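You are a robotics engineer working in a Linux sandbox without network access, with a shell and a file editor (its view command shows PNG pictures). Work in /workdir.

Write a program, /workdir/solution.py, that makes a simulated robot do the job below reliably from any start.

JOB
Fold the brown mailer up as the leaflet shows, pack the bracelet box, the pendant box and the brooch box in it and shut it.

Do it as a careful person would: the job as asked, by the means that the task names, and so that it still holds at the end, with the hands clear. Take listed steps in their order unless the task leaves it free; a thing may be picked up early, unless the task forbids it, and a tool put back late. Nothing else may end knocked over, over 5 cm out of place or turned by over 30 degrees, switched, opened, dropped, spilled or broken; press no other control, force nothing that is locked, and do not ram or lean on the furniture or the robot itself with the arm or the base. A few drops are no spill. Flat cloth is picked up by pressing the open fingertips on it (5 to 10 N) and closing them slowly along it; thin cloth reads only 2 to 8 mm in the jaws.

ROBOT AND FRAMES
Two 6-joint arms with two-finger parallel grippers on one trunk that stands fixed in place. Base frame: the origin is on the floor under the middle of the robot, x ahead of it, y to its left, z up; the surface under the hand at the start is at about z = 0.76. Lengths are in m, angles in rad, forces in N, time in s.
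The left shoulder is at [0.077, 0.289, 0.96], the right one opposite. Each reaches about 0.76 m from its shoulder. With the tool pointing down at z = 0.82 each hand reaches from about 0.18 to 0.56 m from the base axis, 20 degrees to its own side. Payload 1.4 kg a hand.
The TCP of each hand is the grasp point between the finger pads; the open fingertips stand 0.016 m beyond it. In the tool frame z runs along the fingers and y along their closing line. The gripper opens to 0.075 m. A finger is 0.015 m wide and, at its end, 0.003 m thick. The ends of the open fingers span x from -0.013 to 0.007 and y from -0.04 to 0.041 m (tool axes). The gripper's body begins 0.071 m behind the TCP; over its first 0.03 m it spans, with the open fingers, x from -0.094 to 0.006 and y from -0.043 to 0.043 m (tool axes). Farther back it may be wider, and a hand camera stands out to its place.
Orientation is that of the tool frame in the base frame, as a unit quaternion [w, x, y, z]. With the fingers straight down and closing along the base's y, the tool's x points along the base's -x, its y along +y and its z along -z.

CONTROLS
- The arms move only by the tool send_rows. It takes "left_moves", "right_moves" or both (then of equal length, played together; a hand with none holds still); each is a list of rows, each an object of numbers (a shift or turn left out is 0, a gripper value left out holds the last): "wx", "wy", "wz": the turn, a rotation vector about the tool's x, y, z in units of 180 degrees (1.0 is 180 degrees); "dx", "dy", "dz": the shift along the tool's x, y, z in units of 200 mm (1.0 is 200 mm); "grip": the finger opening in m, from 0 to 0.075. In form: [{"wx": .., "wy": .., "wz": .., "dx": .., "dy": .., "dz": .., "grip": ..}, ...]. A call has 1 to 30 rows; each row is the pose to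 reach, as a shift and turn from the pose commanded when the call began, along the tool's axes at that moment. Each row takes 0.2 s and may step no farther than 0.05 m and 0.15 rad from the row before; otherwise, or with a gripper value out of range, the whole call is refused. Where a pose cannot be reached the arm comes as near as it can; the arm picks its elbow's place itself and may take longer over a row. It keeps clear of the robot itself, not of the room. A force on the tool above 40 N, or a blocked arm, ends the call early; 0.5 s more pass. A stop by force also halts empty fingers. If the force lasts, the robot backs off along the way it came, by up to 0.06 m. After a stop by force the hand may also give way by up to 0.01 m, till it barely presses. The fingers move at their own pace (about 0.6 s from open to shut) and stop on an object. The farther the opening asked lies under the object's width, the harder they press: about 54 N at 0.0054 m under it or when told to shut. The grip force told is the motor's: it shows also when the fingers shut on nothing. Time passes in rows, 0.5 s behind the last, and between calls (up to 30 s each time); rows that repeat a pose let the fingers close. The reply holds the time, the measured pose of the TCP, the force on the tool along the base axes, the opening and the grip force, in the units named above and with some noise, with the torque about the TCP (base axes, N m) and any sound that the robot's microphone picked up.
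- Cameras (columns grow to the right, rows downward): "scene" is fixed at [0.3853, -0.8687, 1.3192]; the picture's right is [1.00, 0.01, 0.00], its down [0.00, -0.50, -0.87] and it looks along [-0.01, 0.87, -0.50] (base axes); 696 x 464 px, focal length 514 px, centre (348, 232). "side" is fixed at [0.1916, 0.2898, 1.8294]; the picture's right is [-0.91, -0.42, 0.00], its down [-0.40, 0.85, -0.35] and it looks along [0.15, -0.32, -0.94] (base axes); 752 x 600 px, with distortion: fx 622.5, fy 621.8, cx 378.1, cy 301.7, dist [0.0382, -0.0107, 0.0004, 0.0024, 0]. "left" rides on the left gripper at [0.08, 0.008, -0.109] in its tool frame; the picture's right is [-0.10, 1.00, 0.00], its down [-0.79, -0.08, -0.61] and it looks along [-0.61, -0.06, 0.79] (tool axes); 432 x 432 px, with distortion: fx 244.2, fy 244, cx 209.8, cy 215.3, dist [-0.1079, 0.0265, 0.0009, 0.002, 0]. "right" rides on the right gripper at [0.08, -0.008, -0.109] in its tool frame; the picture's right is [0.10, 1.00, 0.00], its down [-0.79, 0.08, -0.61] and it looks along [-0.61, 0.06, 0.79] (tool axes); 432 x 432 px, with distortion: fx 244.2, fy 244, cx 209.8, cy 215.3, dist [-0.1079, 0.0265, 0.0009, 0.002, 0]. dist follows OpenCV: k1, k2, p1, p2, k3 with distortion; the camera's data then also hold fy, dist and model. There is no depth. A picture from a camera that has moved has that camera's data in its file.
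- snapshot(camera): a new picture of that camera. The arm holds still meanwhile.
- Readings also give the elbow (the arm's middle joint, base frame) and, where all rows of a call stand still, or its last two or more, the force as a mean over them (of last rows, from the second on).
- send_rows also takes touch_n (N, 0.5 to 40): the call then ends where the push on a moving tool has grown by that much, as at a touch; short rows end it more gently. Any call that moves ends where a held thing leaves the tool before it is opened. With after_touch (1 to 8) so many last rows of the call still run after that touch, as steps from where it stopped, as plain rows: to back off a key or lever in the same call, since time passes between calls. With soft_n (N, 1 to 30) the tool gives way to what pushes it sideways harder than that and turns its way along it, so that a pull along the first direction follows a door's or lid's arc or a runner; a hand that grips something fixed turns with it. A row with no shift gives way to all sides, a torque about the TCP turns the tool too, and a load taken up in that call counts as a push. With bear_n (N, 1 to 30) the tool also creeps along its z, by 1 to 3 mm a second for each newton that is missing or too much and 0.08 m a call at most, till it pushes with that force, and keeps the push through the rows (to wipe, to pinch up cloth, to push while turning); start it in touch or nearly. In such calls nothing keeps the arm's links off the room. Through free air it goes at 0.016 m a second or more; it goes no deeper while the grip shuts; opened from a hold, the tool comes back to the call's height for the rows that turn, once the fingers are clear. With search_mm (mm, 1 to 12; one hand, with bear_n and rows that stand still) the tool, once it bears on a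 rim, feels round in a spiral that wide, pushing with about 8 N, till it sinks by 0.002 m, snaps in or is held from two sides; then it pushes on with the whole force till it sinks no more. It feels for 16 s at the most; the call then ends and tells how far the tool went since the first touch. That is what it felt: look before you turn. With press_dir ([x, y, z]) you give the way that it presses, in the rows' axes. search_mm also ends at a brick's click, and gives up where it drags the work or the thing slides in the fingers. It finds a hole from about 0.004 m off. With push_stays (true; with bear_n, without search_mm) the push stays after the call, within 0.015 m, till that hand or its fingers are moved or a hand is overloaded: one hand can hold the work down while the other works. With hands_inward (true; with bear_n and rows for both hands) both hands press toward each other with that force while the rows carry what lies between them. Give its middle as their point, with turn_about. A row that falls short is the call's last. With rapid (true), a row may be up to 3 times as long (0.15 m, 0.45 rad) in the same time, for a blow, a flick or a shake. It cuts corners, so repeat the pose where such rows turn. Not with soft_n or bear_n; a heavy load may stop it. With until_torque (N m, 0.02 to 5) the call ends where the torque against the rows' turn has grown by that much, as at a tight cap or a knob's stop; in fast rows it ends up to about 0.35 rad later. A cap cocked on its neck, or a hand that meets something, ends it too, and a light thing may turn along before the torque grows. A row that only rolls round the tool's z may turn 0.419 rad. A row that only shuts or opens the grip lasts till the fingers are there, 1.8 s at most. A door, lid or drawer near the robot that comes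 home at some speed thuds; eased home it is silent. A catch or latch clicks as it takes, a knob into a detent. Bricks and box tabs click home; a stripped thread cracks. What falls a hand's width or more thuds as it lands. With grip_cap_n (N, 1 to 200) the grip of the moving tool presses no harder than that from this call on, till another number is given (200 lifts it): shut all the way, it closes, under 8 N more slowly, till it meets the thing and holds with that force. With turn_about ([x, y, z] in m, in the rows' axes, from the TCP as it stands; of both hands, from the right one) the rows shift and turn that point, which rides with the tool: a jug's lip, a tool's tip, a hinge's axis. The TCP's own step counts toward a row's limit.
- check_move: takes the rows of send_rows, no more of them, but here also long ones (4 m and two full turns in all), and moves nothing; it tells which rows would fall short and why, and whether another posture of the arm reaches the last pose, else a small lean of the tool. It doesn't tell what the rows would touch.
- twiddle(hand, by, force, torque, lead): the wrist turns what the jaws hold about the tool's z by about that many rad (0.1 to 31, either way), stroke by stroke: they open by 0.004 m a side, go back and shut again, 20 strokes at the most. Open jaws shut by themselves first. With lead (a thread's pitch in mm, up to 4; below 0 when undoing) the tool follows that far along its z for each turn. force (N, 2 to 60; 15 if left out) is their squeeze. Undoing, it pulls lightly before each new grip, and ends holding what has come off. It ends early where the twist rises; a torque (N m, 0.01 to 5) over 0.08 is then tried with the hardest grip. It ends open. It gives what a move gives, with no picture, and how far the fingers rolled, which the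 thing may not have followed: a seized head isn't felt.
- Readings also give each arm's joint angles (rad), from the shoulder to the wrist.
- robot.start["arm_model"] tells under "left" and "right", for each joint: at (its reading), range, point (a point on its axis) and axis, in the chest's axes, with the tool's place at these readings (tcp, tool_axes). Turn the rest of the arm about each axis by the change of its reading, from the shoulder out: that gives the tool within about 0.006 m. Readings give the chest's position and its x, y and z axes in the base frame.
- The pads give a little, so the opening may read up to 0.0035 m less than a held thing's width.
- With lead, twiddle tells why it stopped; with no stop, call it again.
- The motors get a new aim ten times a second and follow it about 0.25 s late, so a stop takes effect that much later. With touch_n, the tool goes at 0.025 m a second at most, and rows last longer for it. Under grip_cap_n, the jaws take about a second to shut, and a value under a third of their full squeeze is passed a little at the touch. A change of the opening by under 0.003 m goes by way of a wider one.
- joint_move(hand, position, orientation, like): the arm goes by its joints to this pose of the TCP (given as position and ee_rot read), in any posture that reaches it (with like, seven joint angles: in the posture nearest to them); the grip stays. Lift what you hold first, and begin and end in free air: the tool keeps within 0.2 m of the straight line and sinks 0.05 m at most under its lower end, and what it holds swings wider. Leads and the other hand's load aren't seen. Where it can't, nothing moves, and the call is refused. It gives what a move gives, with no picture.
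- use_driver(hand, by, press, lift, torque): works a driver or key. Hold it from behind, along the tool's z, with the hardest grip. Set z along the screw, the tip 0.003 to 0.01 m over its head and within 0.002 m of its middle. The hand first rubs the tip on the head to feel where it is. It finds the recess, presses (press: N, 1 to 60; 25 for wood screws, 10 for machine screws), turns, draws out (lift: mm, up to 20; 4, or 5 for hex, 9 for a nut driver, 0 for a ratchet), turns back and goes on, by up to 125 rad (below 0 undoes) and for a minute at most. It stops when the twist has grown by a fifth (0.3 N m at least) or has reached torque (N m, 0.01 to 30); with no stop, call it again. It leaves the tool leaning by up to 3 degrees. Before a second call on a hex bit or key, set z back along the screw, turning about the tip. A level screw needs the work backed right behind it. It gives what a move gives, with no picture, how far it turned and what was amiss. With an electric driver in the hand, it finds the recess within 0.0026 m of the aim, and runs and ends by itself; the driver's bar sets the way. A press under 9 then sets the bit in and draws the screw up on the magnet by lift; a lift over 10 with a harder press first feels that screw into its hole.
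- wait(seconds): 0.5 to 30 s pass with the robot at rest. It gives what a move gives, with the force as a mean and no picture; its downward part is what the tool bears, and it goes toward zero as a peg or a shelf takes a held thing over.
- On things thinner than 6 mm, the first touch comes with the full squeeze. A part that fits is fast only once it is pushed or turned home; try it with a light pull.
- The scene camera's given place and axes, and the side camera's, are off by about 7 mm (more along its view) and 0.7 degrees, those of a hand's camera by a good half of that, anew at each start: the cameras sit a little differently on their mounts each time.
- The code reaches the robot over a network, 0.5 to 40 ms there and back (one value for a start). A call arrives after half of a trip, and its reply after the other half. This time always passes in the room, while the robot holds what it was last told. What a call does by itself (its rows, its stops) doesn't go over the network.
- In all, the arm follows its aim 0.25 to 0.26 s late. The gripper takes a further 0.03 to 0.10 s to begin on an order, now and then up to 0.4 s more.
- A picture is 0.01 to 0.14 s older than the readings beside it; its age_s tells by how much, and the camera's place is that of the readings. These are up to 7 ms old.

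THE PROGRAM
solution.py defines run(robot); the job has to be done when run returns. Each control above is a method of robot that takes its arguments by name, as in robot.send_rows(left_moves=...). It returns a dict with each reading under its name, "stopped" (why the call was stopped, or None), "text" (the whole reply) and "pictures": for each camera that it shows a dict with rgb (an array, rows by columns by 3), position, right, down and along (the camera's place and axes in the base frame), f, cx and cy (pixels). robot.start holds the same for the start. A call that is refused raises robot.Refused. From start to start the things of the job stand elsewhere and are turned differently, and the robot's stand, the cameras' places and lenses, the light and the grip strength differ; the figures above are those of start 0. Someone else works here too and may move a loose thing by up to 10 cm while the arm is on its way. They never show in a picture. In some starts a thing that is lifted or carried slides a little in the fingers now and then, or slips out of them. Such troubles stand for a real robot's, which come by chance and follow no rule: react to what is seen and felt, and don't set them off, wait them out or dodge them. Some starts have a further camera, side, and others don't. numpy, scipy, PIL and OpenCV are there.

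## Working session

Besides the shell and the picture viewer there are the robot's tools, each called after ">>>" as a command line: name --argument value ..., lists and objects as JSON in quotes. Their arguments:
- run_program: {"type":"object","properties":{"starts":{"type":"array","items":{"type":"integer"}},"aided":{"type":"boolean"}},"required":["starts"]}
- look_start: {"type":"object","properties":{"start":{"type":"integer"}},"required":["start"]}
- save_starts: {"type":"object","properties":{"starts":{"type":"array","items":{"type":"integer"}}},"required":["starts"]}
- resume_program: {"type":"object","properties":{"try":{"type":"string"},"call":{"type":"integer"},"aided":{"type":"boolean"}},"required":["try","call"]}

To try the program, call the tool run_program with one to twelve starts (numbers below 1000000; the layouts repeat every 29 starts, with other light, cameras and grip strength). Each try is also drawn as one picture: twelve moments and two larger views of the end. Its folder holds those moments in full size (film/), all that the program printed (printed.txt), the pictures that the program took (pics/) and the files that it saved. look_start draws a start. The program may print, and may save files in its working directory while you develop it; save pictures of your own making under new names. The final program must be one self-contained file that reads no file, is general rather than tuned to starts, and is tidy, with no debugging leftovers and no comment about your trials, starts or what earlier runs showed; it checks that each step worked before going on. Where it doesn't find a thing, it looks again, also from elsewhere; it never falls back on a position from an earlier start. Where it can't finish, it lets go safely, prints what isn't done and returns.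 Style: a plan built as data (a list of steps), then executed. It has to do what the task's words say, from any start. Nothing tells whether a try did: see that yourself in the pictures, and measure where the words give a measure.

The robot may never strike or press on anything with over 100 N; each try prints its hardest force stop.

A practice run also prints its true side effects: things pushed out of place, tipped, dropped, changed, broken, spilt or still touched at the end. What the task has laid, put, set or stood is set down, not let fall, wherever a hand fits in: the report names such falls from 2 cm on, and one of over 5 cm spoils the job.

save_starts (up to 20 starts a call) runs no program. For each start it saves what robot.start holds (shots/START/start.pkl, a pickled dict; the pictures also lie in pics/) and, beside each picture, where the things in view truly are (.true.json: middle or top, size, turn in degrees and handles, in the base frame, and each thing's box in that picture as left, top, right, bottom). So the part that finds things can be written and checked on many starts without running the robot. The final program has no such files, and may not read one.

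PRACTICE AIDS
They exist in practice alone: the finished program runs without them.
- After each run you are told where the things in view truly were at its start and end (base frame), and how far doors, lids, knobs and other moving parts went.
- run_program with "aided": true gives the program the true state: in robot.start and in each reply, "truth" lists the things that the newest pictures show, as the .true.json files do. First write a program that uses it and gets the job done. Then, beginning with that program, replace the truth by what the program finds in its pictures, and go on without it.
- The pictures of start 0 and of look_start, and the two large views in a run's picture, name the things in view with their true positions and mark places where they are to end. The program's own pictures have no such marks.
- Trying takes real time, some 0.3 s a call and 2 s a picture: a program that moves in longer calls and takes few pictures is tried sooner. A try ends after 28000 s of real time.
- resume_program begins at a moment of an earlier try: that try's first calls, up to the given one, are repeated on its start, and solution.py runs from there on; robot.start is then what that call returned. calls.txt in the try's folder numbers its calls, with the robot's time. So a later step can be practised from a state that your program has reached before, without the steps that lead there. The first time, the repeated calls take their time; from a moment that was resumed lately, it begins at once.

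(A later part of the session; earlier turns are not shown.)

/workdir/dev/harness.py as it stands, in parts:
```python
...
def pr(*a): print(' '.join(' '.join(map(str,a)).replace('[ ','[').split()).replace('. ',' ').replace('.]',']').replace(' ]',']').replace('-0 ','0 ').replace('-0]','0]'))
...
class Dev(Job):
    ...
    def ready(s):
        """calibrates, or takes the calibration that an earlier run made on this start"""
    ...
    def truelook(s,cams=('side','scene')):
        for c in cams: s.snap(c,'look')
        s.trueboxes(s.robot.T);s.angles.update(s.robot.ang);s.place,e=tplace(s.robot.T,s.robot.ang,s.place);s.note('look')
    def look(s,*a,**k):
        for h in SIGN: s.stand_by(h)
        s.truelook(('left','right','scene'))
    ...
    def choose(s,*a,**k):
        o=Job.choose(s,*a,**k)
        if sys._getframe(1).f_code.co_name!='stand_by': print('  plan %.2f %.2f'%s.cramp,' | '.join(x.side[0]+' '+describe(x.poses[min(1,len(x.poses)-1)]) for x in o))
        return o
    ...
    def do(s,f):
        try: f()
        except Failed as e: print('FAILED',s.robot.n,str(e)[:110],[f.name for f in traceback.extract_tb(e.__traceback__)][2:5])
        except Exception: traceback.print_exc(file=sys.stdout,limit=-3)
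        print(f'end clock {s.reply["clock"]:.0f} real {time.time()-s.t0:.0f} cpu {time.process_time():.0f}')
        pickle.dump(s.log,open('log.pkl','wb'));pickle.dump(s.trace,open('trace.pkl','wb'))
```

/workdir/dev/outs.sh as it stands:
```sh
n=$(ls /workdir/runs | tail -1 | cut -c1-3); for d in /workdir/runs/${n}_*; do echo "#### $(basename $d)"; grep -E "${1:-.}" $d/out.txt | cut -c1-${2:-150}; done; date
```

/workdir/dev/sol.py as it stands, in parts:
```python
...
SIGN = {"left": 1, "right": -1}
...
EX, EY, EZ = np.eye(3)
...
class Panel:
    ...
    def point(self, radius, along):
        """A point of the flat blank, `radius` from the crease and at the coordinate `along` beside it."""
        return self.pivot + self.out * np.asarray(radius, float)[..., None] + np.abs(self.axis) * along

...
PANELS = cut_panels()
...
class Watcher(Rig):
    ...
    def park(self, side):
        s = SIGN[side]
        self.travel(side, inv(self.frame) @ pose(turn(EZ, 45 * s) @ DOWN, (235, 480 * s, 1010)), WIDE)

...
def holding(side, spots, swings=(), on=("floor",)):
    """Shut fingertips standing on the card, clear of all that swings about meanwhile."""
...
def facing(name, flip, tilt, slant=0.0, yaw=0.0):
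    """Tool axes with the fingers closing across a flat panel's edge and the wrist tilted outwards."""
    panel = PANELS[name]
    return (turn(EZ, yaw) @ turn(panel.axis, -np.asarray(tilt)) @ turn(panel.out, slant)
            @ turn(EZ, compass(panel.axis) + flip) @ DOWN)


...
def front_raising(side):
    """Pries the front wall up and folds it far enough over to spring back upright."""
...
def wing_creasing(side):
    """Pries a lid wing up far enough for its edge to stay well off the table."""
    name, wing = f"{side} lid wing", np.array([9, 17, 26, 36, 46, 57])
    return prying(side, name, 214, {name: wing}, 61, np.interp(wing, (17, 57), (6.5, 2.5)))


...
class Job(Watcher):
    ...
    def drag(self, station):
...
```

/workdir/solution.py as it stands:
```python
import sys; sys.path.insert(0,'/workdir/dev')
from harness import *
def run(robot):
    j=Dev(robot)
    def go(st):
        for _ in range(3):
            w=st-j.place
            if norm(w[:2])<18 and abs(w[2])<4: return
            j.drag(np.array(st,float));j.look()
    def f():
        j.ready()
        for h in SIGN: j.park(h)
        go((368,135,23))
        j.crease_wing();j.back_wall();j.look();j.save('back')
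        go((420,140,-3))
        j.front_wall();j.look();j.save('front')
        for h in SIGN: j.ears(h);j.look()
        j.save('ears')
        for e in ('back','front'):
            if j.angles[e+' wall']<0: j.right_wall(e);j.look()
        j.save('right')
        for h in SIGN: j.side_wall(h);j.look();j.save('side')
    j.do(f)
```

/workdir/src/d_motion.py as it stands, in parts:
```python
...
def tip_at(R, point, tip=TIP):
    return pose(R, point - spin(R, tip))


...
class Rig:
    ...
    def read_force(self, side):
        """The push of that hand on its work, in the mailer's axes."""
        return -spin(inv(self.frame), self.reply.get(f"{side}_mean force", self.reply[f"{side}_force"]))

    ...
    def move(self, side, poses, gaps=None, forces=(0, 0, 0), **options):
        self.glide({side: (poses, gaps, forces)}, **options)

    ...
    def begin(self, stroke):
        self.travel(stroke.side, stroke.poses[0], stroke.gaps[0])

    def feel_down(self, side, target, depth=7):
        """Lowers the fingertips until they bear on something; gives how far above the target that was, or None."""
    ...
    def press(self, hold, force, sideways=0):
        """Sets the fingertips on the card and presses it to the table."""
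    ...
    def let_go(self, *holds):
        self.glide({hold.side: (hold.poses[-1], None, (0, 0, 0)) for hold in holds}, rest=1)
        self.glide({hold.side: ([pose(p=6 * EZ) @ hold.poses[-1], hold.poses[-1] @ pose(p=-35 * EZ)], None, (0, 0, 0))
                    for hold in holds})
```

```bash
cd /workdir && for d in runs/037*; do echo $d; grep '^R' $d/out.txt | cut -c1-100; done
```

```text
runs/037_start0
R E [8 -6] [2 1.1] 0.3 0.5 2.2 0.5 -> 0.5 res 0.5
R H [7 -3] [2.3 0.6] 2.5 2.7 4.4 9.5 -> 9.7 res 0.0
R G [4 -6] [0.6 0.5] 0.2 0.1 1.5 0.8 -> 0.8 res 0.8
R C [7 -2] [2.1 1.2] 1.6 2.7 8.0 -> 8.1 res 0.2
R D [7 0] [2.6 1.1] 0.2 0.6 2.2 7.8 -> 7.8 res 0.0
R A [7 -6] [1.8 0.6] 0.8 0.3 -> 0.3 res 0.3
R B [11 1] [6.2 2] 1.4 9.9 -> 10.0 res 0.0
R I [9 -2] [5.5 1.5] 1.4 2.8 0.2 -> 0.2 res 0.2
R E [8 -5] [2 0.9] 0.5 1.1 2.5 0.4 -> 0.4 res 0.4
R H [8 -5] [1.9 1] 2.3 2.2 3.7 9.3 -> 9.3 res 0.0
R G [6 -2] [0.7 0.5] 0.5 0.5 1.6 0.7 -> 0.7 res 0.7
R C [8 -5] [1.9 0.8] 1.5 2.2 8.2 -> 8.3 res 0.0
R D [8 -6] [1.9 1.1] 0.5 0.5 2.1 7.9 -> 7.9 res 0.4
R A [7 -6] [1.8 1.1] 1.1 8.0 -> 8.0 res 0.0
R B [10 -4] [4.2 1.6] 0.8 -0.0 -> 0.0 res 0.0
R I [10 0] [4.4 1.3] 1.4 2.7 0.2 -> 0.2 res 0.2
runs/037_start12
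R A [8 0] [5 0.9] 1.2 0.1 -> 0.1 res 0.1
R C [8 -2] [5 1] 1.2 2.5 0.1 -> 0.1 res 0.1
R D [7 0] [5.2 1] 1.3 1.5 1.7 0.1 -> 0.1 res 0.1
R E [8 0] [5.1 1] 0.4 1.4 3.4 0.2 -> 0.2 res 0.2
R G [5 -5] [3.8 0.5] 0.5 0.8 1.4 0.7 -> 0.7 res 0.7
R H [9 -1] [5 1] 3.5 3.4 5.0 10.3 -> 10.3 res 0.0
R B [10 2] [7.9 2] 1.4 9.1 -> 9.1 res 0.0
R I [12 0] [8.4 1.7] 1.6 2.8 8.7 -> 8.8 res 0.0
R A [8 -3] [4.7 0.6] 1.5 0.0 -> 0.0 res 0.0
R C [7 -4] [4.8 1.1] 1.0 1.5 0.1 -> 0.1 res 0.1
R D [9 0] [5 0.5] 0.5 1.2 0.9 7.0 -> 7.0 res 0.2
R E [7 -6] [4.6 0.8] 0.6 0.6 2.7 0.0 -> 0.0 res 0.0
R G [4 -6] [3.1 0.5] 0.4 0.2 1.0 0.7 -> 0.7 res 0.7
R H [7 -6] [5.4 0.9] 2.9 3.3 4.1 9.1 -> 9.2 res 0.0
R B [12 -2] [6.6 1.3] 0.6 8.6 -> 8.6 res 0.0
R I [12 -2] [6.8 1.1] 0.7 1.4 8.0 -> 8.0 res 0.0
runs/037_start27
R D [8 0] [4.8 0.8] 0.7 2.0 2.5 8.2 -> 8.3 res -0.0
R G [4 -1] [3.1 0.9] 1.1 1.3 1.5 1.0 -> 1.0 res 1.0
R H [7 -1] [4.8 1.4] 3.9 4.5 5.7 12.0 -> 12.0 res -0.0
R E [8 -1] [4.4 1] 0.4 1.4 2.9 0.4 -> 0.4 res 0.4
R C [8 0] [5.5 1.7] 2.1 3.3 0.4 -> 0.4 res 0.4
R A [8 0] [4.5 1] 1.8 9.7 -> 9.7 res -0.0
R I [10 -5] [12.3 2.1] 1.8 0.5 0.5 -> 0.4 res 0.4
R B [11 0] [7.9 2] 1.8 9.8 -> 9.8 res 0.0
R D [8 -1] [4.3 1.3] 0.6 1.5 2.3 8.9 -> 8.9 res 0.0
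R G [5 -4] [2.9 0.3] 0.5 0.8 2.1 1.1 -> 1.1 res 1.1
R H [7 1] [4.7 1.2] 4.3 4.5 6.0 11.4 -> 11.4 res 0.0
R E [7 1] [4.3 1.7] 0.7 1.7 3.7 0.4 -> 0.4 res 0.4
R C [6 -3] [4.2 1.2] 1.2 3.1 9.5 -> 9.5 res 0.0
R A [8 -2] [4.4 1.2] 1.2 0.3 -> 0.3 res 0.3
R I [11 -1] [7.5 1.7] 1.2 2.7 9.5 -> 0.0 res 0.0
R B [10 -3] [6.9 1.6] 1.0 -0.0 -> 0.0 res 0.0
```

```bash
cd /workdir && head -12 dev/tips.py | cut -c1-200; grep -l -i "slant\|corner" runs/0*/solution.py runs/0*/*.py 2>/dev/null | head; ls runs/020_start5 runs/040_start10 | head -30
```

```text
from calfit2 import *
def findtip(p,uv):
    u,v=np.round(uv).astype(int);a=cv2.resize(p['rgb'][v-26:v+30,u-24:u+24].mean(2).astype('f4'),None,fx=4,fy=4,interpolation=cv2.INTER_CUBIC)
    lo,hi=np.percentile(a,2),np.percentile(a,60)
    m=cv2.morphologyEx((a<(lo+hi)/2).astype('u1'),cv2.MORPH_OPEN,cv2.getStructuringElement(cv2.MORPH_ELLIPSE,(11,11)))
    n,l,st,_=cv2.connectedComponentsWithStats(m);ys,xs=np.nonzero(l==1+st[1:,4].argmax())
    return np.array([(xs[ys<ys.min()+10].mean()+.5)/4-.5+u-24,(ys.min())/4-.5+v-26])
MM={(3,'left'):[-8.8,0.2,-0.6,3.4,4.1,1.7],(5,'left'):[6.9,-4.6,-3.4,0.9,0.5,-1.9],(10,'left'):[-1.7,3.2,2.5,2.4,0.9,-5.4],(3,'right'):[-0.8,-1.2,-1.4,-0.8,0.3,-1.7],(5,'right'):[-0.3,-2.9,-1.7,3.,-0.
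if __name__=='__main__':
 for h in HANDS:
  for s in out:
    D=[d for d in out[s] if d[0]['cam']==h];mount,Q,G=prep(h,D);Cm=mount@delta(np.array(MM[s,h])/1000);o=[]
runs/033_start0/solution.py
runs/033_start10/solution.py
runs/033_start11/solution.py
runs/033_start12/solution.py
runs/033_start14/solution.py
runs/033_start16/solution.py
runs/033_start18/solution.py
runs/033_start24/solution.py
runs/033_start27/solution.py
runs/033_start28/solution.py
runs/020_start5:
calls.txt
film
film.png
log.pkl
out.txt
pics
printed.txt
solution.py
state104.pkl
state42.pkl
state67.pkl

runs/040_start10:
calls.txt
film
film.png
log.pkl
out.txt
pics
printed.txt
solution.py
state162.pkl
state210.pkl
state248.pkl
state71.pkl
trace.pkl
```

```bash
cd /workdir && cat > solution.py <<'E'
import sys; sys.path.insert(0,'/workdir/dev')
from harness import *
def run(robot):
    j=Dev(robot)
    def f():
        j.ready()
        for h in SIGN: j.park(h)
        j.truelook(('scene',))
        side='left';name='left lid wing' if j.number==24 else 'front wall';P=PANELS[name]
        pry=wing_creasing(side) if j.number==24 else front_raising(side);along=214 if j.number==24 else 35
        hold,pry=j.choose(holding('right',[(170,0) if j.number==24 else (30,-20)],on=('floor','lid')),pry)
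        flip=0 if pry.poses[1][:3,0]@facing(name,0,8)[:,0]>0 else 180
        sy=np.sign(facing(name,flip,0)[:,1]@P.out)*25;h0=[0]
        ss=-np.sign(facing(name,flip,0,20)[2,0]);sw=np.sign(facing(name,flip,0,0,20)[:,0]@P.out)   # slant: +x corner low; yaw: -x corner leads
        def at(r,z,t=6,slant=0,yaw=0,cx=None):
            return tip_at(facing(name,flip,t,ss*slant,sw*yaw),P.point(P.length+r,along)+(z+h0[0]-1.4)*EZ,np.array([6.5*np.sign(slant) if cx is None else cx,sy,16]))
        def A(): return j.robot.ang.get(name,0)
        if j.number==12:
            j.begin(pry)
            def probe(t,s):
                j.move(side,at(12,8,t,s,cx=0),50);h=j.feel_down(side,at(12,3,t,s,cx=0),14);return f'{h+3:.1f}({j.read_force(side)[2]:.0f})'
            pr('slant',*[f'{s}:'+probe(12,s) for s in range(-40,41,8)])
            pr('tilt',*[f'{t}:'+probe(t,0) for t in (3,8,16,24,32)])
            j.move(side,pry.poses[0]);return
        j.press(hold,18,3*P.out);j.begin(pry)
        def R(b,lead=8,back=-14): return [(0,10,0,b*lead),(2,10,20*b,b*lead),(2,28,20*b,b*lead),(2,28,20*b,back*b),(2,28,0,back*b),(2,28,0,0),(7,28,0,0)]
        M={'P':[(0,6,0,0),(2,6,0,0),(3,28,0,0),(7,28,0,0)],'+':R(1),'-':R(-1),'a':R(1,20,-20),'b':R(-1,20,-20)}
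        for mode in '+-Pab+-ab':
            path=M[mode]
            try:
                j.truelook(());h0[0]=0;k=path[0][1:];j.move(side,at(8,12,*k),50);h0[0]=j.feel_down(side,at(8,0,*k),9);o=[]
                j.move(side,[at(8,0,*k),at(0,0,*k),at(0,0,*k)],forces=[-1.5*EZ,-2.5*P.out-2*EZ,-8*P.out-2*EZ],speed=20);o.append(j.read_force(side).round())
                for k in path[1:]:
                    T=at(0,*k);T[:3,3]+=np.abs(P.axis)*(at(0,*k,cx=0)-T)[:3,3]
                    j.move(side,T,forces=-7.5*P.out,speed=25);o.append(A())
                o+=[j.read_force(side).round()]
                j.move(side,[at(0,*k),at(12,12),at(12,14)]);pr('R',mode,f'h{h0[0]:.1f}',*o,'res',A())
            except Failed as e: print('R F',mode,e);j.move(side,pry.poses[0]);j.press(hold,18)
        j.move(side,pry.poses[0]);j.let_go(hold)
    j.do(f)
E
python3 dev/try.py 27 | tail -3; python3 dev/try.py 12 | tail -3
```

```text
R b h0.0 [8 0 -2] 0 0 0 0 0 0 [7 0 0] res 0
end clock 153 real 1 cpu 1
 robot time 153
tilt 3:3.0(0) 8:3.0(0) 16:3.0(0) 24:3.0(0) 32:3.0(0)
end clock 38 real 1 cpu 1
 robot time 38
```

>>> run_program --starts '[12,27,24]' --aided true

```text
start 12: the program ran to its end; ended at 13 s after 7 calls; force stops 1, the hardest at 44 N; side effects: none; picture: runs/041_start12/film.png
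truly, at the start (base frame, m): brown mailer middle [0.434, 0.144, 0.761], turned -91.0 degrees; bracelet box middle [0.386, -0.273, 0.769], turned -25.0 degrees; brown mailer inside top [0.438, 0.144, 0.763], turned -91.0 degrees; pendant box middle [0.545, -0.133, 0.769], turned -148.0 degrees; brooch box middle [0.679, -0.099, 0.769], turned 42.0 degrees; brown mailer front wall middle [0.332, 0.145, 0.761], turned to 0.0 degrees (shut 90.0, open 0.0); brown mailer right front ear middle [0.331, 0.01, 0.761], turned to -0.0 degrees (shut 90.0, open 0.0); brown mailer right inner wall middle [0.431, -0.078, 0.761], turned to 0.0 degrees (shut 90.0, open 0.0); brown mailer right wall top middle [0.432, -0.039, 0.761], turned to 0.0 degrees (shut 90.0, open 0.0); brown mailer left front ear middle [0.335, 0.28, 0.761], turned to -0.0 degrees (shut 90.0, open 0.0); brown mailer right outer wall middle [0.432, 0.0, 0.761], turned to 0.0 degrees (shut 90.0, open 0.0); brown mailer left outer wall middle [0.435, 0.288, 0.761], turned to 0.0 degrees (shut 90.0, open 0.0); brown mailer back wall middle [0.536, 0.142, 0.761], turned to -0.0 degrees (shut 90.0, open 0.0); brown mailer left wall top middle [0.436, 0.326, 0.761], turned to 0.0 degrees (shut 90.0, open 0.0); brown mailer right back ear middle [0.533, 0.007, 0.761], turned to 0.0 degrees (shut 90.0, open 0.0); brown mailer left inner wall middle [0.436, 0.365, 0.761], turned to 0.0 degrees (shut 90.0, open 0.0)
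truly, at the end (base frame, m): brown mailer middle [0.434, 0.144, 0.761], turned -91.0 degrees; bracelet box middle [0.386, -0.273, 0.769], turned -25.0 degrees; brown mailer inside top [0.438, 0.144, 0.763], turned -91.0 degrees; pendant box middle [0.545, -0.133, 0.769], turned -148.0 degrees; brooch box middle [0.679, -0.099, 0.769], turned 42.0 degrees; brown mailer front wall middle [0.332, 0.145, 0.761], turned to 0.0 degrees (shut 90.0, open 0.0); brown mailer left front ear middle [0.335, 0.28, 0.761], turned to -0.0 degrees (shut 90.0, open 0.0); brown mailer left outer wall middle [0.435, 0.288, 0.761], turned to 0.0 degrees (shut 90.0, open 0.0); brown mailer right front ear middle [0.331, 0.01, 0.761], turned to -0.0 degrees (shut 90.0, open 0.0); brown mailer left wall top middle [0.436, 0.326, 0.761], turned to 0.0 degrees (shut 90.0, open 0.0); brown mailer left inner wall middle [0.436, 0.365, 0.761], turned to 0.0 degrees (shut 90.0, open 0.0); brown mailer right outer wall middle [0.432, 0.0, 0.761], turned to 0.0 degrees (shut 90.0, open 0.0); brown mailer back wall middle [0.536, 0.142, 0.761], turned to -0.0 degrees (shut 90.0, open 0.0); brown mailer left back ear middle [0.536, 0.277, 0.761], turned to 0.0 degrees (shut 90.0, open 0.0); brown mailer right wall top middle [0.432, -0.039, 0.761], turned to 0.0 degrees (shut 90.0, open 0.0); brown mailer right back ear middle [0.533, 0.007, 0.761], turned to 0.0 degrees (shut 90.0, open 0.0)
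truly, parts that move: brown mailer front wall turns from 90 (shut) to 0 (open) degrees: 0 at the start, 0 to 0 on the way, 0 at the end; brown mailer right front ear turns from 90 (shut) to 0 (open) degrees: -0 at the start, -0 to -0 on the way, -0 at the end; brown mailer right inner wall turns from 90 (shut) to 0 (open) degrees: 0 at the start, 0 to 0 on the way, 0 at the end; brown mailer right wall top turns from 90 (shut) to 0 (open) degrees: 0 at the start, 0 to 0 on the way, 0 at the end; brown mailer left front ear turns from 90 (shut) to 0 (open) degrees: -0 at the start, -0 to -0 on the way, -0 at the end; brown mailer right outer wall turns from 90 (shut) to 0 (open) degrees: 0 at the start, 0 to 0 on the way, 0 at the end; brown mailer left outer wall turns from 90 (shut) to 0 (open) degrees: 0 at the start, 0 to 0 on the way, 0 at the end; brown mailer back wall turns from 90 (shut) to 0 (open) degrees: -0 at the start, -0 to -0 on the way, -0 at the end

start 27: the program ran to its end; ended at 183 s after 120 calls; force stops 0; side effects: none; picture: runs/041_start27/film.png
truly, at the start (base frame, m): brown mailer middle [0.421, 0.142, 0.761], turned -94.0 degrees; bracelet box middle [0.236, -0.221, 0.769], turned -96.0 degrees; brown mailer inside top [0.425, 0.142, 0.763], turned -94.0 degrees; pendant box middle [0.34, -0.196, 0.769], turned -116.0 degrees; brooch box middle [0.554, -0.189, 0.769], turned -12.0 degrees; brown mailer front wall middle [0.32, 0.148, 0.761], turned to 0.0 degrees (shut 90.0, open 0.0); brown mailer right front ear middle [0.312, 0.014, 0.761], turned to -0.0 degrees (shut 90.0, open 0.0); brown mailer right outer wall middle [0.412, -0.002, 0.761], turned to 0.0 degrees (shut 90.0, open 0.0); brown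 mailer right wall top middle [0.409, -0.041, 0.761], turned to 0.0 degrees (shut 90.0, open 0.0); brown mailer left front ear middle [0.329, 0.283, 0.761], turned to -0.0 degrees (shut 90.0, open 0.0); brown mailer right inner wall middle [0.407, -0.079, 0.761], turned to 0.0 degrees (shut 90.0, open 0.0); brown mailer back wall middle [0.523, 0.135, 0.761], turned to -0.0 degrees (shut 90.0, open 0.0); brown mailer left outer wall middle [0.43, 0.285, 0.761], turned to 0.0 degrees (shut 90.0, open 0.0); brown mailer right back ear middle [0.513, 0.001, 0.761], turned to 0.0 degrees (shut 90.0, open 0.0); brown mailer left wall top middle [0.433, 0.324, 0.761], turned to 0.0 degrees (shut 90.0, open 0.0); brown mailer left back ear middle [0.53, 0.27, 0.761], turned to 0.0 degrees (shut 90.0, open 0.0)
truly, at the end (base frame, m): brown mailer middle [0.429, 0.142, 0.761], turned -97.0 degrees; bracelet box middle [0.236, -0.221, 0.769], turned -96.0 degrees; brown mailer inside top [0.433, 0.142, 0.763], turned -97.0 degrees; pendant box middle [0.34, -0.196, 0.769], turned -116.0 degrees; brooch box middle [0.554, -0.189, 0.769], turned -12.0 degrees; brown mailer front wall middle [0.327, 0.154, 0.762], turned to 0.0 degrees (shut 90.0, open 0.0); brown mailer back wall middle [0.53, 0.131, 0.762], turned to 0.0 degrees (shut 90.0, open 0.0); brown mailer right outer wall middle [0.412, -0.001, 0.762], turned to 0.3 degrees (shut 90.0, open 0.0); brown mailer left front ear middle [0.344, 0.288, 0.762], turned to 0.2 degrees (shut 90.0, open 0.0); brown mailer right back ear middle [0.513, -0.003, 0.762], turned to 0.0 degrees (shut 90.0, open 0.0); brown mailer right wall top middle [0.408, -0.039, 0.762], turned to -0.1 degrees (shut 90.0, open 0.0); brown mailer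 right front ear middle [0.313, 0.02, 0.762], turned to 0.2 degrees (shut 90.0, open 0.0); brown mailer left outer wall middle [0.445, 0.285, 0.762], turned to 0.2 degrees (shut 90.0, open 0.0); brown mailer right inner wall middle [0.403, -0.077, 0.762], turned to -0.0 degrees (shut 90.0, open 0.0); brown mailer lid middle [0.63, 0.119, 0.762], turned to -0.0 degrees (shut 90.0, open 0.0); brown mailer left back ear middle [0.544, 0.265, 0.762], turned to 0.1 degrees (shut 90.0, open 0.0)
truly, parts that move: brown mailer front wall turns from 90 (shut) to 0 (open) degrees: 0 at the start, 0 to 3.2 on the way, 0 at the end; brown mailer right front ear turns from 90 (shut) to 0 (open) degrees: -0 at the start, -0 to 0.3 on the way, 0.2 at the end; brown mailer right outer wall turns from 90 (shut) to 0 (open) degrees: 0 at the start, 0 to 0.3 on the way, 0.3 at the end; brown mailer right wall top turns from 90 (shut) to 0 (open) degrees: 0 at the start, -0.1 to 0 on the way, -0.1 at the end; brown mailer left front ear turns from 90 (shut) to 0 (open) degrees: -0 at the start, -0 to 0.2 on the way, 0.2 at the end; brown mailer right inner wall turns from 90 (shut) to 0 (open) degrees: 0 at the start, 0 to 0 on the way, -0 at the end; brown mailer back wall turns from 90 (shut) to 0 (open) degrees: -0 at the start, -0 to -0 on the way, 0 at the end; brown mailer left outer wall turns from 90 (shut) to 0 (open) degrees: 0 at the start, 0 to 0.2 on the way, 0.2 at the end

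start 24: the program ran to its end; ended at 7 s after 3 calls; force stops 0; side effects: none; picture: runs/041_start24/film.png
truly, at the start (base frame, m): brown mailer middle [0.396, 0.149, 0.761], turned -69.0 degrees; bracelet box middle [0.24, -0.19, 0.769], turned 79.0 degrees; brown mailer inside top [0.399, 0.151, 0.763], turned -69.0 degrees; pendant box middle [0.34, -0.249, 0.769], turned 52.0 degrees; brooch box middle [0.554, -0.144, 0.769], turned -35.0 degrees; brown mailer front wall middle [0.3, 0.114, 0.761], turned to 0.0 degrees (shut 90.0, open 0.0); brown mailer right front ear middle [0.349, -0.012, 0.761], turned to -0.0 degrees (shut 90.0, open 0.0); brown mailer left front ear middle [0.254, 0.241, 0.761], turned to -0.0 degrees (shut 90.0, open 0.0); brown mailer right outer wall middle [0.446, 0.015, 0.761], turned to 0.0 degrees (shut 90.0, open 0.0); brown mailer left outer wall middle [0.345, 0.284, 0.761], turned to 0.0 degrees (shut 90.0, open 0.0); brown mailer right wall top middle [0.46, -0.022, 0.761], turned to 0.0 degrees (shut 90.0, open 0.0); brown mailer left wall top middle [0.331, 0.321, 0.761], turned to 0.0 degrees (shut 90.0, open 0.0); brown mailer right inner wall middle [0.473, -0.058, 0.761], turned to 0.0 degrees (shut 90.0, open 0.0); brown mailer back wall middle [0.491, 0.185, 0.761], turned to -0.0 degrees (shut 90.0, open 0.0); brown mailer left inner wall middle [0.318, 0.357, 0.761], turned to 0.0 degrees (shut 90.0, open 0.0); brown mailer right back ear middle [0.537, 0.058, 0.761], turned to 0.0 degrees (shut 90.0, open 0.0)
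truly, at the end (base frame, m): brown mailer middle [0.396, 0.149, 0.761], turned -69.0 degrees; bracelet box middle [0.24, -0.19, 0.769], turned 79.0 degrees; brown mailer inside top [0.399, 0.151, 0.763], turned -69.0 degrees; pendant box middle [0.34, -0.249, 0.769], turned 52.0 degrees; brooch box middle [0.554, -0.144, 0.769], turned -35.0 degrees; brown mailer left inner wall middle [0.318, 0.357, 0.761], turned to 0.0 degrees (shut 90.0, open 0.0); earbud case lid middle [0.385, -0.629, 0.788], turned to -0.0 degrees (shut 0.0, open 105.0); brown mailer left wall top middle [0.331, 0.321, 0.761], turned to 0.0 degrees (shut 90.0, open 0.0); phone middle [0.368, -0.623, 0.765], turned -144.0 degrees; earbud case middle [0.385, -0.63, 0.776], turned -105.0 degrees; glue gun power key middle [0.512, -0.472, 0.826], slid to -0.0 (shut 0.0, open 0.002); glue gun trigger middle [0.501, -0.444, 0.813], turned to -0.0 degrees (shut 0.0, open 20.0); brown mailer left outer wall middle [0.345, 0.284, 0.761], turned to 0.0 degrees (shut 90.0, open 0.0); glue gun middle [0.483, -0.425, 0.816], turned 98.0 degrees; brown mailer left front ear middle [0.254, 0.241, 0.761], turned to -0.0 degrees (shut 90.0, open 0.0); brown mailer left back ear middle [0.443, 0.311, 0.761], turned to 0.0 degrees (shut 90.0, open 0.0)
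truly, parts that move: brown mailer front wall turns from 90 (shut) to 0 (open) degrees: 0 at the start, 0 to 0 on the way, 0 at the end; brown mailer right front ear turns from 90 (shut) to 0 (open) degrees: -0 at the start, -0 to -0 on the way, -0 at the end; brown mailer left front ear turns from 90 (shut) to 0 (open) degrees: -0 at the start, -0 to -0 on the way, -0 at the end; brown mailer right outer wall turns from 90 (shut) to 0 (open) degrees: 0 at the start, 0 to 0 on the way, 0 at the end; brown mailer left outer wall turns from 90 (shut) to 0 (open) degrees: 0 at the start, 0 to 0 on the way, 0 at the end; brown mailer right wall top turns from 90 (shut) to 0 (open) degrees: 0 at the start, 0 to 0 on the way, 0 at the end; brown mailer left wall top turns from 90 (shut) to 0 (open) degrees: 0 at the start, 0 to 0 on the way, 0 at the end; brown mailer right inner wall turns from 90 (shut) to 0 (open) degrees: 0 at the start, 0 to 0 on the way, 0 at the end
```

```bash
cd /workdir && sh dev/outs.sh '.' 220 | grep -v 'look'
```

```text
#### 041_start12
  plan 0.01 0.17 r r45 l28 t-100 @[ 30 -20   4] | l r90 l6 t-180 @[-118   30    3]
7 STOP stopped in row 3 (left hand): the force on the tool passed its limit a [1.0, 0.6, 4.8] [0.7, 0.5, -0.2]
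FAILED 7 an arm was stopped: stopped in row 3 (left hand): the force on the tool passed its limit at 44 N (the readings ['probe', 'feel_down', 'move']
end clock 13 real 16 cpu 1
#### 041_start24
FAILED 3 there is no room for the hands ['choose', 'choose']
end clock 7 real 9 cpu 1
#### 041_start27
  plan 0.00 0.16 r r45 l28 t-100 @[ 30 -20   4] | l r90 l6 t-180 @[-118   30    3]
R + h-1.3 [9 -3 -5] 1.9 0.9 0.1 0.1 0.1 0.1 [0 0 1] res 0.1
R - h-1.1 [7 1 0] -0.0 0.0 0.0 0.0 0.0 0.0 [-1 1 0] res 0.0
R P h-1.0 [7 -1 1] 1.8 3.2 0.3 [0 0 0] res 0.3
R a h-1.2 [9 -1 0] -0.0 0.0 0.0 0.0 0.0 0.0 [0 1 1] res 0.0
R b h-1.2 [8 0 1] -0.0 0.0 0.0 0.0 0.0 0.0 [1 0 2] res 0.0
R + h-1.1 [7 1 0] 2.1 1.2 -0.0 0.0 0.0 0.0 [-1 1 1] res 0.0
R - h-1.1 [7 0 0] 2.0 1.3 1.0 0.7 0.0 0.0 [0 0 1] res 0.0
R a h-1.4 [9 -2 -5] -0.0 -0.0 0.0 0.0 0.0 0.0 [0 0 1] res 0.0
R b h-1.2 [7 0 -1] 0.0 0.0 0.0 0.0 0.0 0.0 [-1 0 1] res 0.0
end clock 183 real 342 cpu 2
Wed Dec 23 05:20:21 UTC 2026
```

```bash
cd /workdir && cat > solution.py <<'E'
import sys; sys.path.insert(0,'/workdir/dev')
from harness import *
def run(robot):
    j=Dev(robot)
    def f():
        j.ready()
        for h in SIGN: j.park(h)
        W=j.number==24
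        if W: j.drag(np.array([360,130,23.]));j.look()
        j.truelook(('scene',))
        side='left';name='left lid wing' if W else 'front wall';P=PANELS[name]
        pry=wing_creasing(side) if W else front_raising(side);along=214 if W else 30
        hold,pry=j.choose(holding('right',[(170,0) if W else (30,0)],on=('floor','lid')),pry)
        flip=0 if pry.poses[1][:3,0]@facing(name,0,8)[:,0]>0 else 180
        sy=np.sign(facing(name,flip,0)[:,1]@P.out)*25;h0=[0]
        def at(r,z,t=6): return tip_at(facing(name,flip,t),P.point(P.length+r,along)+(z+h0[0]-1.4)*EZ,np.array([3,sy,16]))
        def A(): return j.robot.ang.get(name,0)
        def go(rows,speed=20,**k): j.move(side,[at(*r[:3]) for r in rows],forces=[-r[3]*P.out-r[4]*EZ for r in rows],speed=speed,**k);return A()
        j.press(hold,20,3*P.out);j.begin(pry)
        def slide(n): return go([(5,0,6,0,1.5),(0,0,6,2.5,2),(0,0,6,n,2)])
        def n1(): slide(5);return go([(0,3,6,4,0)]),go([(0,3,6,2,0),(3,3,6,0,0)],5)
        def n2(): slide(5);return go([(0,3,6,4,0)]),go([(0,2,6,2,0),(3,1,6,0,0)],12)
        def n3(): slide(4);return go([(0,1,6,2.5,0),(0,4,6,2,0)],8),go([(0,8,6,0,0),(3,8,6,0,0)],8)
        def n4(): slide(7);return go([(0,5,6,6,0)]),go([(0,5,6,2,0),(3,5,6,0,0)],8)
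        order={12:(n1,n2,n3,n4),27:(n2,n3,n4,n1),24:(n4,n1,n2,n3)}[j.number]
        for mode in order*2:
            try:
                j.truelook(());h0[0]=0;j.move(side,at(6,12),50);h0[0]=j.feel_down(side,at(6,0),9);o=['from',A()]
                o+=[*mode(),go([(5,3,6,0,0),(5,0,6,0,0)]),'|',slide(7),go([(0,2,10,6.5,0),(0,4,28,6.5,0)]),go([(0,9,28,6.5,0)]),go([(0,9,28,2.5,0)],rest=3),j.read_force(side).round()]
                j.move(side,[at(12,12),at(12,14)],speed=150);pr('R',mode.__name__,f'h{h0[0]:.1f}',*o)
            except Failed as e: print('R F',mode,e);j.move(side,pry.poses[0]);j.press(hold,18)
        j.move(side,pry.poses[0]);j.let_go(hold)
    j.do(f)
E
python3 dev/try.py 27 | tail -3; python3 dev/try.py 24 | tail -3
```

```text
R n1 h0.0 from 0 0 0 0 | 0 0 0 0 [2 0 0]
end clock 182 real 1 cpu 2
 robot time 182
R n3 h0.0 from 0 0 0 0 | 0 0 0 0 [0 -2 0]
end clock 182 real 3 cpu 4
 robot time 182
```

>>> run_program --starts '[12,27,24]' --aided true

```text
start 12: the program ran to its end; ended at 214 s after 125 calls; force stops 0; side effects: none; picture: runs/042_start12/film.png
truly, at the start (base frame, m): brown mailer middle [0.434, 0.144, 0.761], turned -91.0 degrees; bracelet box middle [0.386, -0.273, 0.769], turned -25.0 degrees; brown mailer inside top [0.438, 0.144, 0.763], turned -91.0 degrees; pendant box middle [0.545, -0.133, 0.769], turned -148.0 degrees; brooch box middle [0.679, -0.099, 0.769], turned 42.0 degrees; brown mailer front wall middle [0.332, 0.145, 0.761], turned to 0.0 degrees (shut 90.0, open 0.0); brown mailer right front ear middle [0.331, 0.01, 0.761], turned to -0.0 degrees (shut 90.0, open 0.0); brown mailer right inner wall middle [0.431, -0.078, 0.761], turned to 0.0 degrees (shut 90.0, open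 0.0); brown mailer right wall top middle [0.432, -0.039, 0.761], turned to 0.0 degrees (shut 90.0, open 0.0); brown mailer left front ear middle [0.335, 0.28, 0.761], turned to -0.0 degrees (shut 90.0, open 0.0); brown mailer right outer wall middle [0.432, 0.0, 0.761], turned to 0.0 degrees (shut 90.0, open 0.0); brown mailer left outer wall middle [0.435, 0.288, 0.761], turned to 0.0 degrees (shut 90.0, open 0.0); brown mailer back wall middle [0.536, 0.142, 0.761], turned to -0.0 degrees (shut 90.0, open 0.0); brown mailer left wall top middle [0.436, 0.326, 0.761], turned to 0.0 degrees (shut 90.0, open 0.0); brown mailer right back ear middle [0.533, 0.007, 0.761], turned to 0.0 degrees (shut 90.0, open 0.0); brown mailer left inner wall middle [0.436, 0.365, 0.761], turned to 0.0 degrees (shut 90.0, open 0.0)
truly, at the end (base frame, m): brown mailer middle [0.434, 0.144, 0.761], turned -91.0 degrees; bracelet box middle [0.386, -0.273, 0.769], turned -25.0 degrees; brown mailer inside top [0.438, 0.144, 0.763], turned -91.0 degrees; pendant box middle [0.545, -0.133, 0.769], turned -148.0 degrees; brooch box middle [0.679, -0.099, 0.769], turned 42.0 degrees; brown mailer front wall middle [0.332, 0.145, 0.762], turned to 0.0 degrees (shut 90.0, open 0.0); brown mailer back wall middle [0.536, 0.143, 0.761], turned to 0.0 degrees (shut 90.0, open 0.0); brown mailer left front ear middle [0.335, 0.28, 0.762], turned to 0.0 degrees (shut 90.0, open 0.0); brown mailer right outer wall middle [0.432, 0.0, 0.762], turned to 0.0 degrees (shut 90.0, open 0.0); brown mailer right back ear middle [0.533, 0.008, 0.762], turned to 0.0 degrees (shut 90.0, open 0.0); brown mailer right wall top middle [0.431, -0.039, 0.762], turned to -0.0 degrees (shut 90.0, open 0.0);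 brown mailer right front ear middle [0.331, 0.01, 0.762], turned to 0.0 degrees (shut 90.0, open 0.0); brown mailer left outer wall middle [0.436, 0.288, 0.762], turned to 0.0 degrees (shut 90.0, open 0.0); brown mailer lid middle [0.636, 0.141, 0.761], turned to -0.0 degrees (shut 90.0, open 0.0); brown mailer left back ear middle [0.536, 0.278, 0.762], turned to 0.0 degrees (shut 90.0, open 0.0); brown mailer right inner wall middle [0.431, -0.077, 0.762], turned to -0.0 degrees (shut 90.0, open 0.0)
truly, parts that move: brown mailer front wall turns from 90 (shut) to 0 (open) degrees: 0 at the start, 0 to 8.7 on the way, 0 at the end; brown mailer right front ear turns from 90 (shut) to 0 (open) degrees: -0 at the start, -0 to -0 on the way, 0 at the end; brown mailer right inner wall turns from 90 (shut) to 0 (open) degrees: 0 at the start, 0 to 0 on the way, -0 at the end; brown mailer right wall top turns from 90 (shut) to 0 (open) degrees: 0 at the start, 0 to 0 on the way, -0 at the end; brown mailer left front ear turns from 90 (shut) to 0 (open) degrees: -0 at the start, -0 to -0 on the way, 0 at the end; brown mailer right outer wall turns from 90 (shut) to 0 (open) degrees: 0 at the start, 0 to 0 on the way, 0 at the end; brown mailer left outer wall turns from 90 (shut) to 0 (open) degrees: 0 at the start, 0 to 0 on the way, 0 at the end; brown mailer back wall turns from 90 (shut) to 0 (open) degrees: -0 at the start, -0 to -0 on the way, 0 at the end

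start 27: the program ran to its end; ended at 214 s after 125 calls; force stops 0; side effects: none; picture: runs/042_start27/film.png
truly, at the start (base frame, m): brown mailer middle [0.421, 0.142, 0.761], turned -94.0 degrees; bracelet box middle [0.236, -0.221, 0.769], turned -96.0 degrees; brown mailer inside top [0.425, 0.142, 0.763], turned -94.0 degrees; pendant box middle [0.34, -0.196, 0.769], turned -116.0 degrees; brooch box middle [0.554, -0.189, 0.769], turned -12.0 degrees; brown mailer front wall middle [0.32, 0.148, 0.761], turned to 0.0 degrees (shut 90.0, open 0.0); brown mailer right front ear middle [0.312, 0.014, 0.761], turned to -0.0 degrees (shut 90.0, open 0.0); brown mailer right outer wall middle [0.412, -0.002, 0.761], turned to 0.0 degrees (shut 90.0, open 0.0); brown mailer right wall top middle [0.409, -0.041, 0.761], turned to 0.0 degrees (shut 90.0, open 0.0); brown mailer left front ear middle [0.329, 0.283, 0.761], turned to -0.0 degrees (shut 90.0, open 0.0); brown mailer right inner wall middle [0.407, -0.079, 0.761], turned to 0.0 degrees (shut 90.0, open 0.0); brown mailer back wall middle [0.523, 0.135, 0.761], turned to -0.0 degrees (shut 90.0, open 0.0); brown mailer left outer wall middle [0.43, 0.285, 0.761], turned to 0.0 degrees (shut 90.0, open 0.0); brown mailer right back ear middle [0.513, 0.001, 0.761], turned to 0.0 degrees (shut 90.0, open 0.0); brown mailer left wall top middle [0.433, 0.324, 0.761], turned to 0.0 degrees (shut 90.0, open 0.0); brown mailer left back ear middle [0.53, 0.27, 0.761], turned to 0.0 degrees (shut 90.0, open 0.0)
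truly, at the end (base frame, m): brown mailer middle [0.421, 0.142, 0.761], turned -94.0 degrees; bracelet box middle [0.236, -0.221, 0.769], turned -96.0 degrees; brown mailer inside top [0.425, 0.142, 0.763], turned -94.0 degrees; pendant box middle [0.34, -0.196, 0.769], turned -116.0 degrees; brooch box middle [0.554, -0.189, 0.769], turned -12.0 degrees; brown mailer front wall middle [0.32, 0.149, 0.762], turned to 0.2 degrees (shut 90.0, open 0.0); brown mailer back wall middle [0.523, 0.136, 0.762], turned to 0.0 degrees (shut 90.0, open 0.0); brown mailer left front ear middle [0.33, 0.284, 0.762], turned to -0.0 degrees (shut 90.0, open 0.0); brown mailer right outer wall middle [0.411, -0.001, 0.762], turned to 0.1 degrees (shut 90.0, open 0.0); brown mailer right back ear middle [0.513, 0.001, 0.762], turned to 0.0 degrees (shut 90.0, open 0.0); brown mailer right wall top middle [0.409, -0.04, 0.762], turned to -0.0 degrees (shut 90.0, open 0.0); brown mailer left outer wall middle [0.431, 0.286, 0.762], turned to 0.0 degrees (shut 90.0, open 0.0); brown mailer lid middle [0.623, 0.129, 0.762], turned to -0.0 degrees (shut 90.0, open 0.0); brown mailer right front ear middle [0.312, 0.014, 0.762], turned to -0.0 degrees (shut 90.0, open 0.0); brown mailer left back ear middle [0.531, 0.27, 0.762], turned to 0.0 degrees (shut 90.0, open 0.0); brown mailer right lid wing middle [0.616, 0.005, 0.762], turned to 0.0 degrees (shut 90.0, open 0.0)
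truly, parts that move: brown mailer front wall turns from 90 (shut) to 0 (open) degrees: 0 at the start, 0 to 9.7 on the way, 0.2 at the end; brown mailer right front ear turns from 90 (shut) to 0 (open) degrees: -0 at the start, -0 to -0 on the way, -0 at the end; brown mailer right outer wall turns from 90 (shut) to 0 (open) degrees: 0 at the start, 0 to 0.1 on the way, 0.1 at the end; brown mailer right wall top turns from 90 (shut) to 0 (open) degrees: 0 at the start, 0 to 0 on the way, -0 at the end; brown mailer left front ear turns from 90 (shut) to 0 (open) degrees: -0 at the start, -0 to -0 on the way, -0 at the end; brown mailer right inner wall turns from 90 (shut) to 0 (open) degrees: 0 at the start, 0 to 0 on the way, 0 at the end; brown mailer back wall turns from 90 (shut) to 0 (open) degrees: -0 at the start, -0 to -0 on the way, 0 at the end; brown mailer left outer wall turns from 90 (shut) to 0 (open) degrees: 0 at the start, 0 to 0 on the way, 0 at the end

start 24: the program ran to its end; ended at 231 s after 155 calls; force stops 0; side effects: none; picture: runs/042_start24/film.png
truly, at the start (base frame, m): brown mailer middle [0.396, 0.149, 0.761], turned -69.0 degrees; bracelet box middle [0.24, -0.19, 0.769], turned 79.0 degrees; brown mailer inside top [0.399, 0.151, 0.763], turned -69.0 degrees; pendant box middle [0.34, -0.249, 0.769], turned 52.0 degrees; brooch box middle [0.554, -0.144, 0.769], turned -35.0 degrees; brown mailer front wall middle [0.3, 0.114, 0.761], turned to 0.0 degrees (shut 90.0, open 0.0); brown mailer right front ear middle [0.349, -0.012, 0.761], turned to -0.0 degrees (shut 90.0, open 0.0); brown mailer left front ear middle [0.254, 0.241, 0.761], turned to -0.0 degrees (shut 90.0, open 0.0);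 brown mailer right outer wall middle [0.446, 0.015, 0.761], turned to 0.0 degrees (shut 90.0, open 0.0); brown mailer left outer wall middle [0.345, 0.284, 0.761], turned to 0.0 degrees (shut 90.0, open 0.0); brown mailer right wall top middle [0.46, -0.022, 0.761], turned to 0.0 degrees (shut 90.0, open 0.0); brown mailer left wall top middle [0.331, 0.321, 0.761], turned to 0.0 degrees (shut 90.0, open 0.0); brown mailer right inner wall middle [0.473, -0.058, 0.761], turned to 0.0 degrees (shut 90.0, open 0.0); brown mailer back wall middle [0.491, 0.185, 0.761], turned to -0.0 degrees (shut 90.0, open 0.0); brown mailer left inner wall middle [0.318, 0.357, 0.761], turned to 0.0 degrees (shut 90.0, open 0.0); brown mailer right back ear middle [0.537, 0.058, 0.761], turned to 0.0 degrees (shut 90.0, open 0.0)
truly, at the end (base frame, m): brown mailer middle [0.367, 0.135, 0.762], turned -67.0 degrees; bracelet box middle [0.24, -0.19, 0.769], turned 79.0 degrees; brown mailer inside top [0.371, 0.136, 0.763], turned -67.0 degrees; pendant box middle [0.34, -0.249, 0.769], turned 52.0 degrees; brooch box middle [0.554, -0.144, 0.769], turned -35.0 degrees; brown mailer back wall middle [0.461, 0.174, 0.762], turned to -0.0 degrees (shut 90.0, open 0.0); brown mailer left lid wing middle [0.507, 0.327, 0.762], turned to 0.6 degrees (shut 90.0, open 0.0); brown mailer lid middle [0.554, 0.213, 0.762], turned to 0.0 degrees (shut 90.0, open 0.0); brown mailer left back ear middle [0.408, 0.298, 0.762], turned to 0.1 degrees (shut 90.0, open 0.0); brown mailer right back ear middle [0.512, 0.049, 0.762], turned to 0.1 degrees (shut 90.0, open 0.0); brown mailer right lid wing middle [0.602, 0.099, 0.762], turned to 0.2 degrees (shut 90.0, open 0.0); brown mailer tuck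 flap middle [0.643, 0.25, 0.762], turned to 0.0 degrees (shut 90.0, open 0.0); brown mailer right outer wall middle [0.423, 0.002, 0.762], turned to 0.0 degrees (shut 90.0, open 0.0); brown mailer left outer wall middle [0.312, 0.268, 0.762], turned to 0.0 degrees (shut 90.0, open 0.0); brown mailer right wall top middle [0.437, -0.034, 0.762], turned to 0.4 degrees (shut 90.0, open 0.0); brown mailer left wall top middle [0.297, 0.304, 0.762], turned to 0.3 degrees (shut 90.0, open 0.0)
truly, parts that move: brown mailer front wall turns from 90 (shut) to 0 (open) degrees: 0 at the start, 0 to 0.1 on the way, 0.1 at the end; brown mailer right front ear turns from 90 (shut) to 0 (open) degrees: -0 at the start, -0 to -0 on the way, 0 at the end; brown mailer left front ear turns from 90 (shut) to 0 (open) degrees: -0 at the start, -0 to -0 on the way, 0 at the end; brown mailer right outer wall turns from 90 (shut) to 0 (open) degrees: 0 at the start, 0 to 0 on the way, 0 at the end; brown mailer left outer wall turns from 90 (shut) to 0 (open) degrees: 0 at the start, 0 to 0 on the way, 0 at the end; brown mailer right wall top turns from 90 (shut) to 0 (open) degrees: 0 at the start, 0 to 0.5 on the way, 0.4 at the end; brown mailer left wall top turns from 90 (shut) to 0 (open) degrees: 0 at the start, 0 to 0.4 on the way, 0.3 at the end; brown mailer right inner wall turns from 90 (shut) to 0 (open) degrees: 0 at the start, 0 to 0 on the way, 0 at the end
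```

```bash
cd /workdir && sh dev/outs.sh '.' 220 | grep -v 'look'
```

```text
#### 042_start12
  plan 0.01 0.34 r r45 l40 t-100 @[30  0  4] | l r90 l6 t-180 @[-118   30    3]
R n1 h-1.0 from -0.0 2.3 1.2 1.2 | 1.1 4.2 8.4 8.5 [1 0 1]
R n2 h-1.0 from -0.0 2.3 0.9 0.9 | 0.5 4.4 7.6 8.0 [2 0 2]
R n3 h-0.6 from -0.0 2.6 1.3 1.3 | 1.1 4.7 8.3 8.7 [1 0 2]
R n4 h-0.8 from 0.2 3.4 0.9 0.9 | 0.5 3.9 8.0 0.3 [0 0 1]
R n1 h-1.2 from 0.3 2.7 1.2 1.2 | 1.1 4.6 8.4 8.4 [1 0 2]
R n2 h-1.3 from -0.0 2.4 1.1 1.1 | 0.7 3.6 8.2 7.9 [1 1 3]
R n3 h-1.1 from -0.0 2.7 1.2 1.2 | 0.8 4.5 8.2 8.4 [1 0 2]
R n4 h-0.8 from -0.0 3.9 0.8 0.8 | 0.6 4.2 8.3 -0.0 [0 0 0]
end clock 214 real 403 cpu 2
#### 042_start24
  plan 0.04 0.17 l r-90 l15 t-100 @[-10 168   3] | r r-90 l15 t80 @[  -7 -172    3]
17 dragged off[4.6 2.6 -0.1]
  plan 0.00 0.33 r r135 l40 t-160 @[170   0   4] | l r-0 l6 t90 @[218 140   3]
R n4 h-2.6 from 0.1 2.5 0.9 0.9 | 0.9 4.9 7.4 8.8 [0 -1 1]
R n1 h-2.6 from 0.3 0.8 1.4 1.4 | 1.4 4.9 7.6 0.3 [0 0 0]
R n2 h-2.5 from 0.3 0.3 0.6 0.6 | 0.6 3.4 5.9 0.7 [-1 0 0]
R n3 h-2.2 from 0.7 1.5 1.4 1.4 | 1.4 3.8 7.5 7.5 [-2 -1 1]
R n4 h-2.6 from 0.5 3.8 1.4 1.4 | 1.4 3.5 6.3 0.6 [0 0 0]
R n1 h-2.7 from 0.6 1.7 0.8 0.8 | 0.8 3.1 5.9 7.2 [-1 0 1]
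R n2 h-2.4 from 0.5 1.5 0.8 0.8 | 0.8 2.8 6.0 0.9 [0 0 0]
R n3 h-2.6 from 0.9 1.2 1.2 1.2 | 1.2 2.3 6.6 0.6 [1 0 0]
end clock 231 real 398 cpu 5
#### 042_start27
  plan 0.00 0.33 r r-0 l40 t-80 @[30  0  4] | l r90 l6 t-180 @[-118   30    3]
R n2 h-1.4 from -0.0 1.7 0.8 0.8 | 1.1 4.4 8.8 0.0 [0 0 1]
R n3 h-1.2 from 0.0 2.0 1.3 1.3 | 1.1 4.8 9.4 8.5 [1 0 2]
R n4 h-1.6 from 0.2 3.0 1.0 1.0 | 0.7 5.2 8.9 0.2 [0 0 0]
R n1 h-1.6 from 0.2 1.9 1.1 1.1 | 1.1 4.8 9.3 0.2 [0 0 0]
R n2 h-1.5 from 0.2 2.0 1.0 1.0 | 0.9 5.7 9.6 0.2 [-1 0 1]
R n3 h-1.3 from 0.2 2.2 1.3 1.3 | 1.2 4.7 9.6 0.1 [0 0 0]
R n4 h-1.6 from 0.1 3.2 1.1 1.1 | 1.1 4.9 8.7 0.1 [-1 0 1]
R n1 h-1.4 from 0.1 1.6 1.3 1.3 | 1.2 5.5 9.7 0.2 [0 0 2]
end clock 214 real 402 cpu 2
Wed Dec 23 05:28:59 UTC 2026
```

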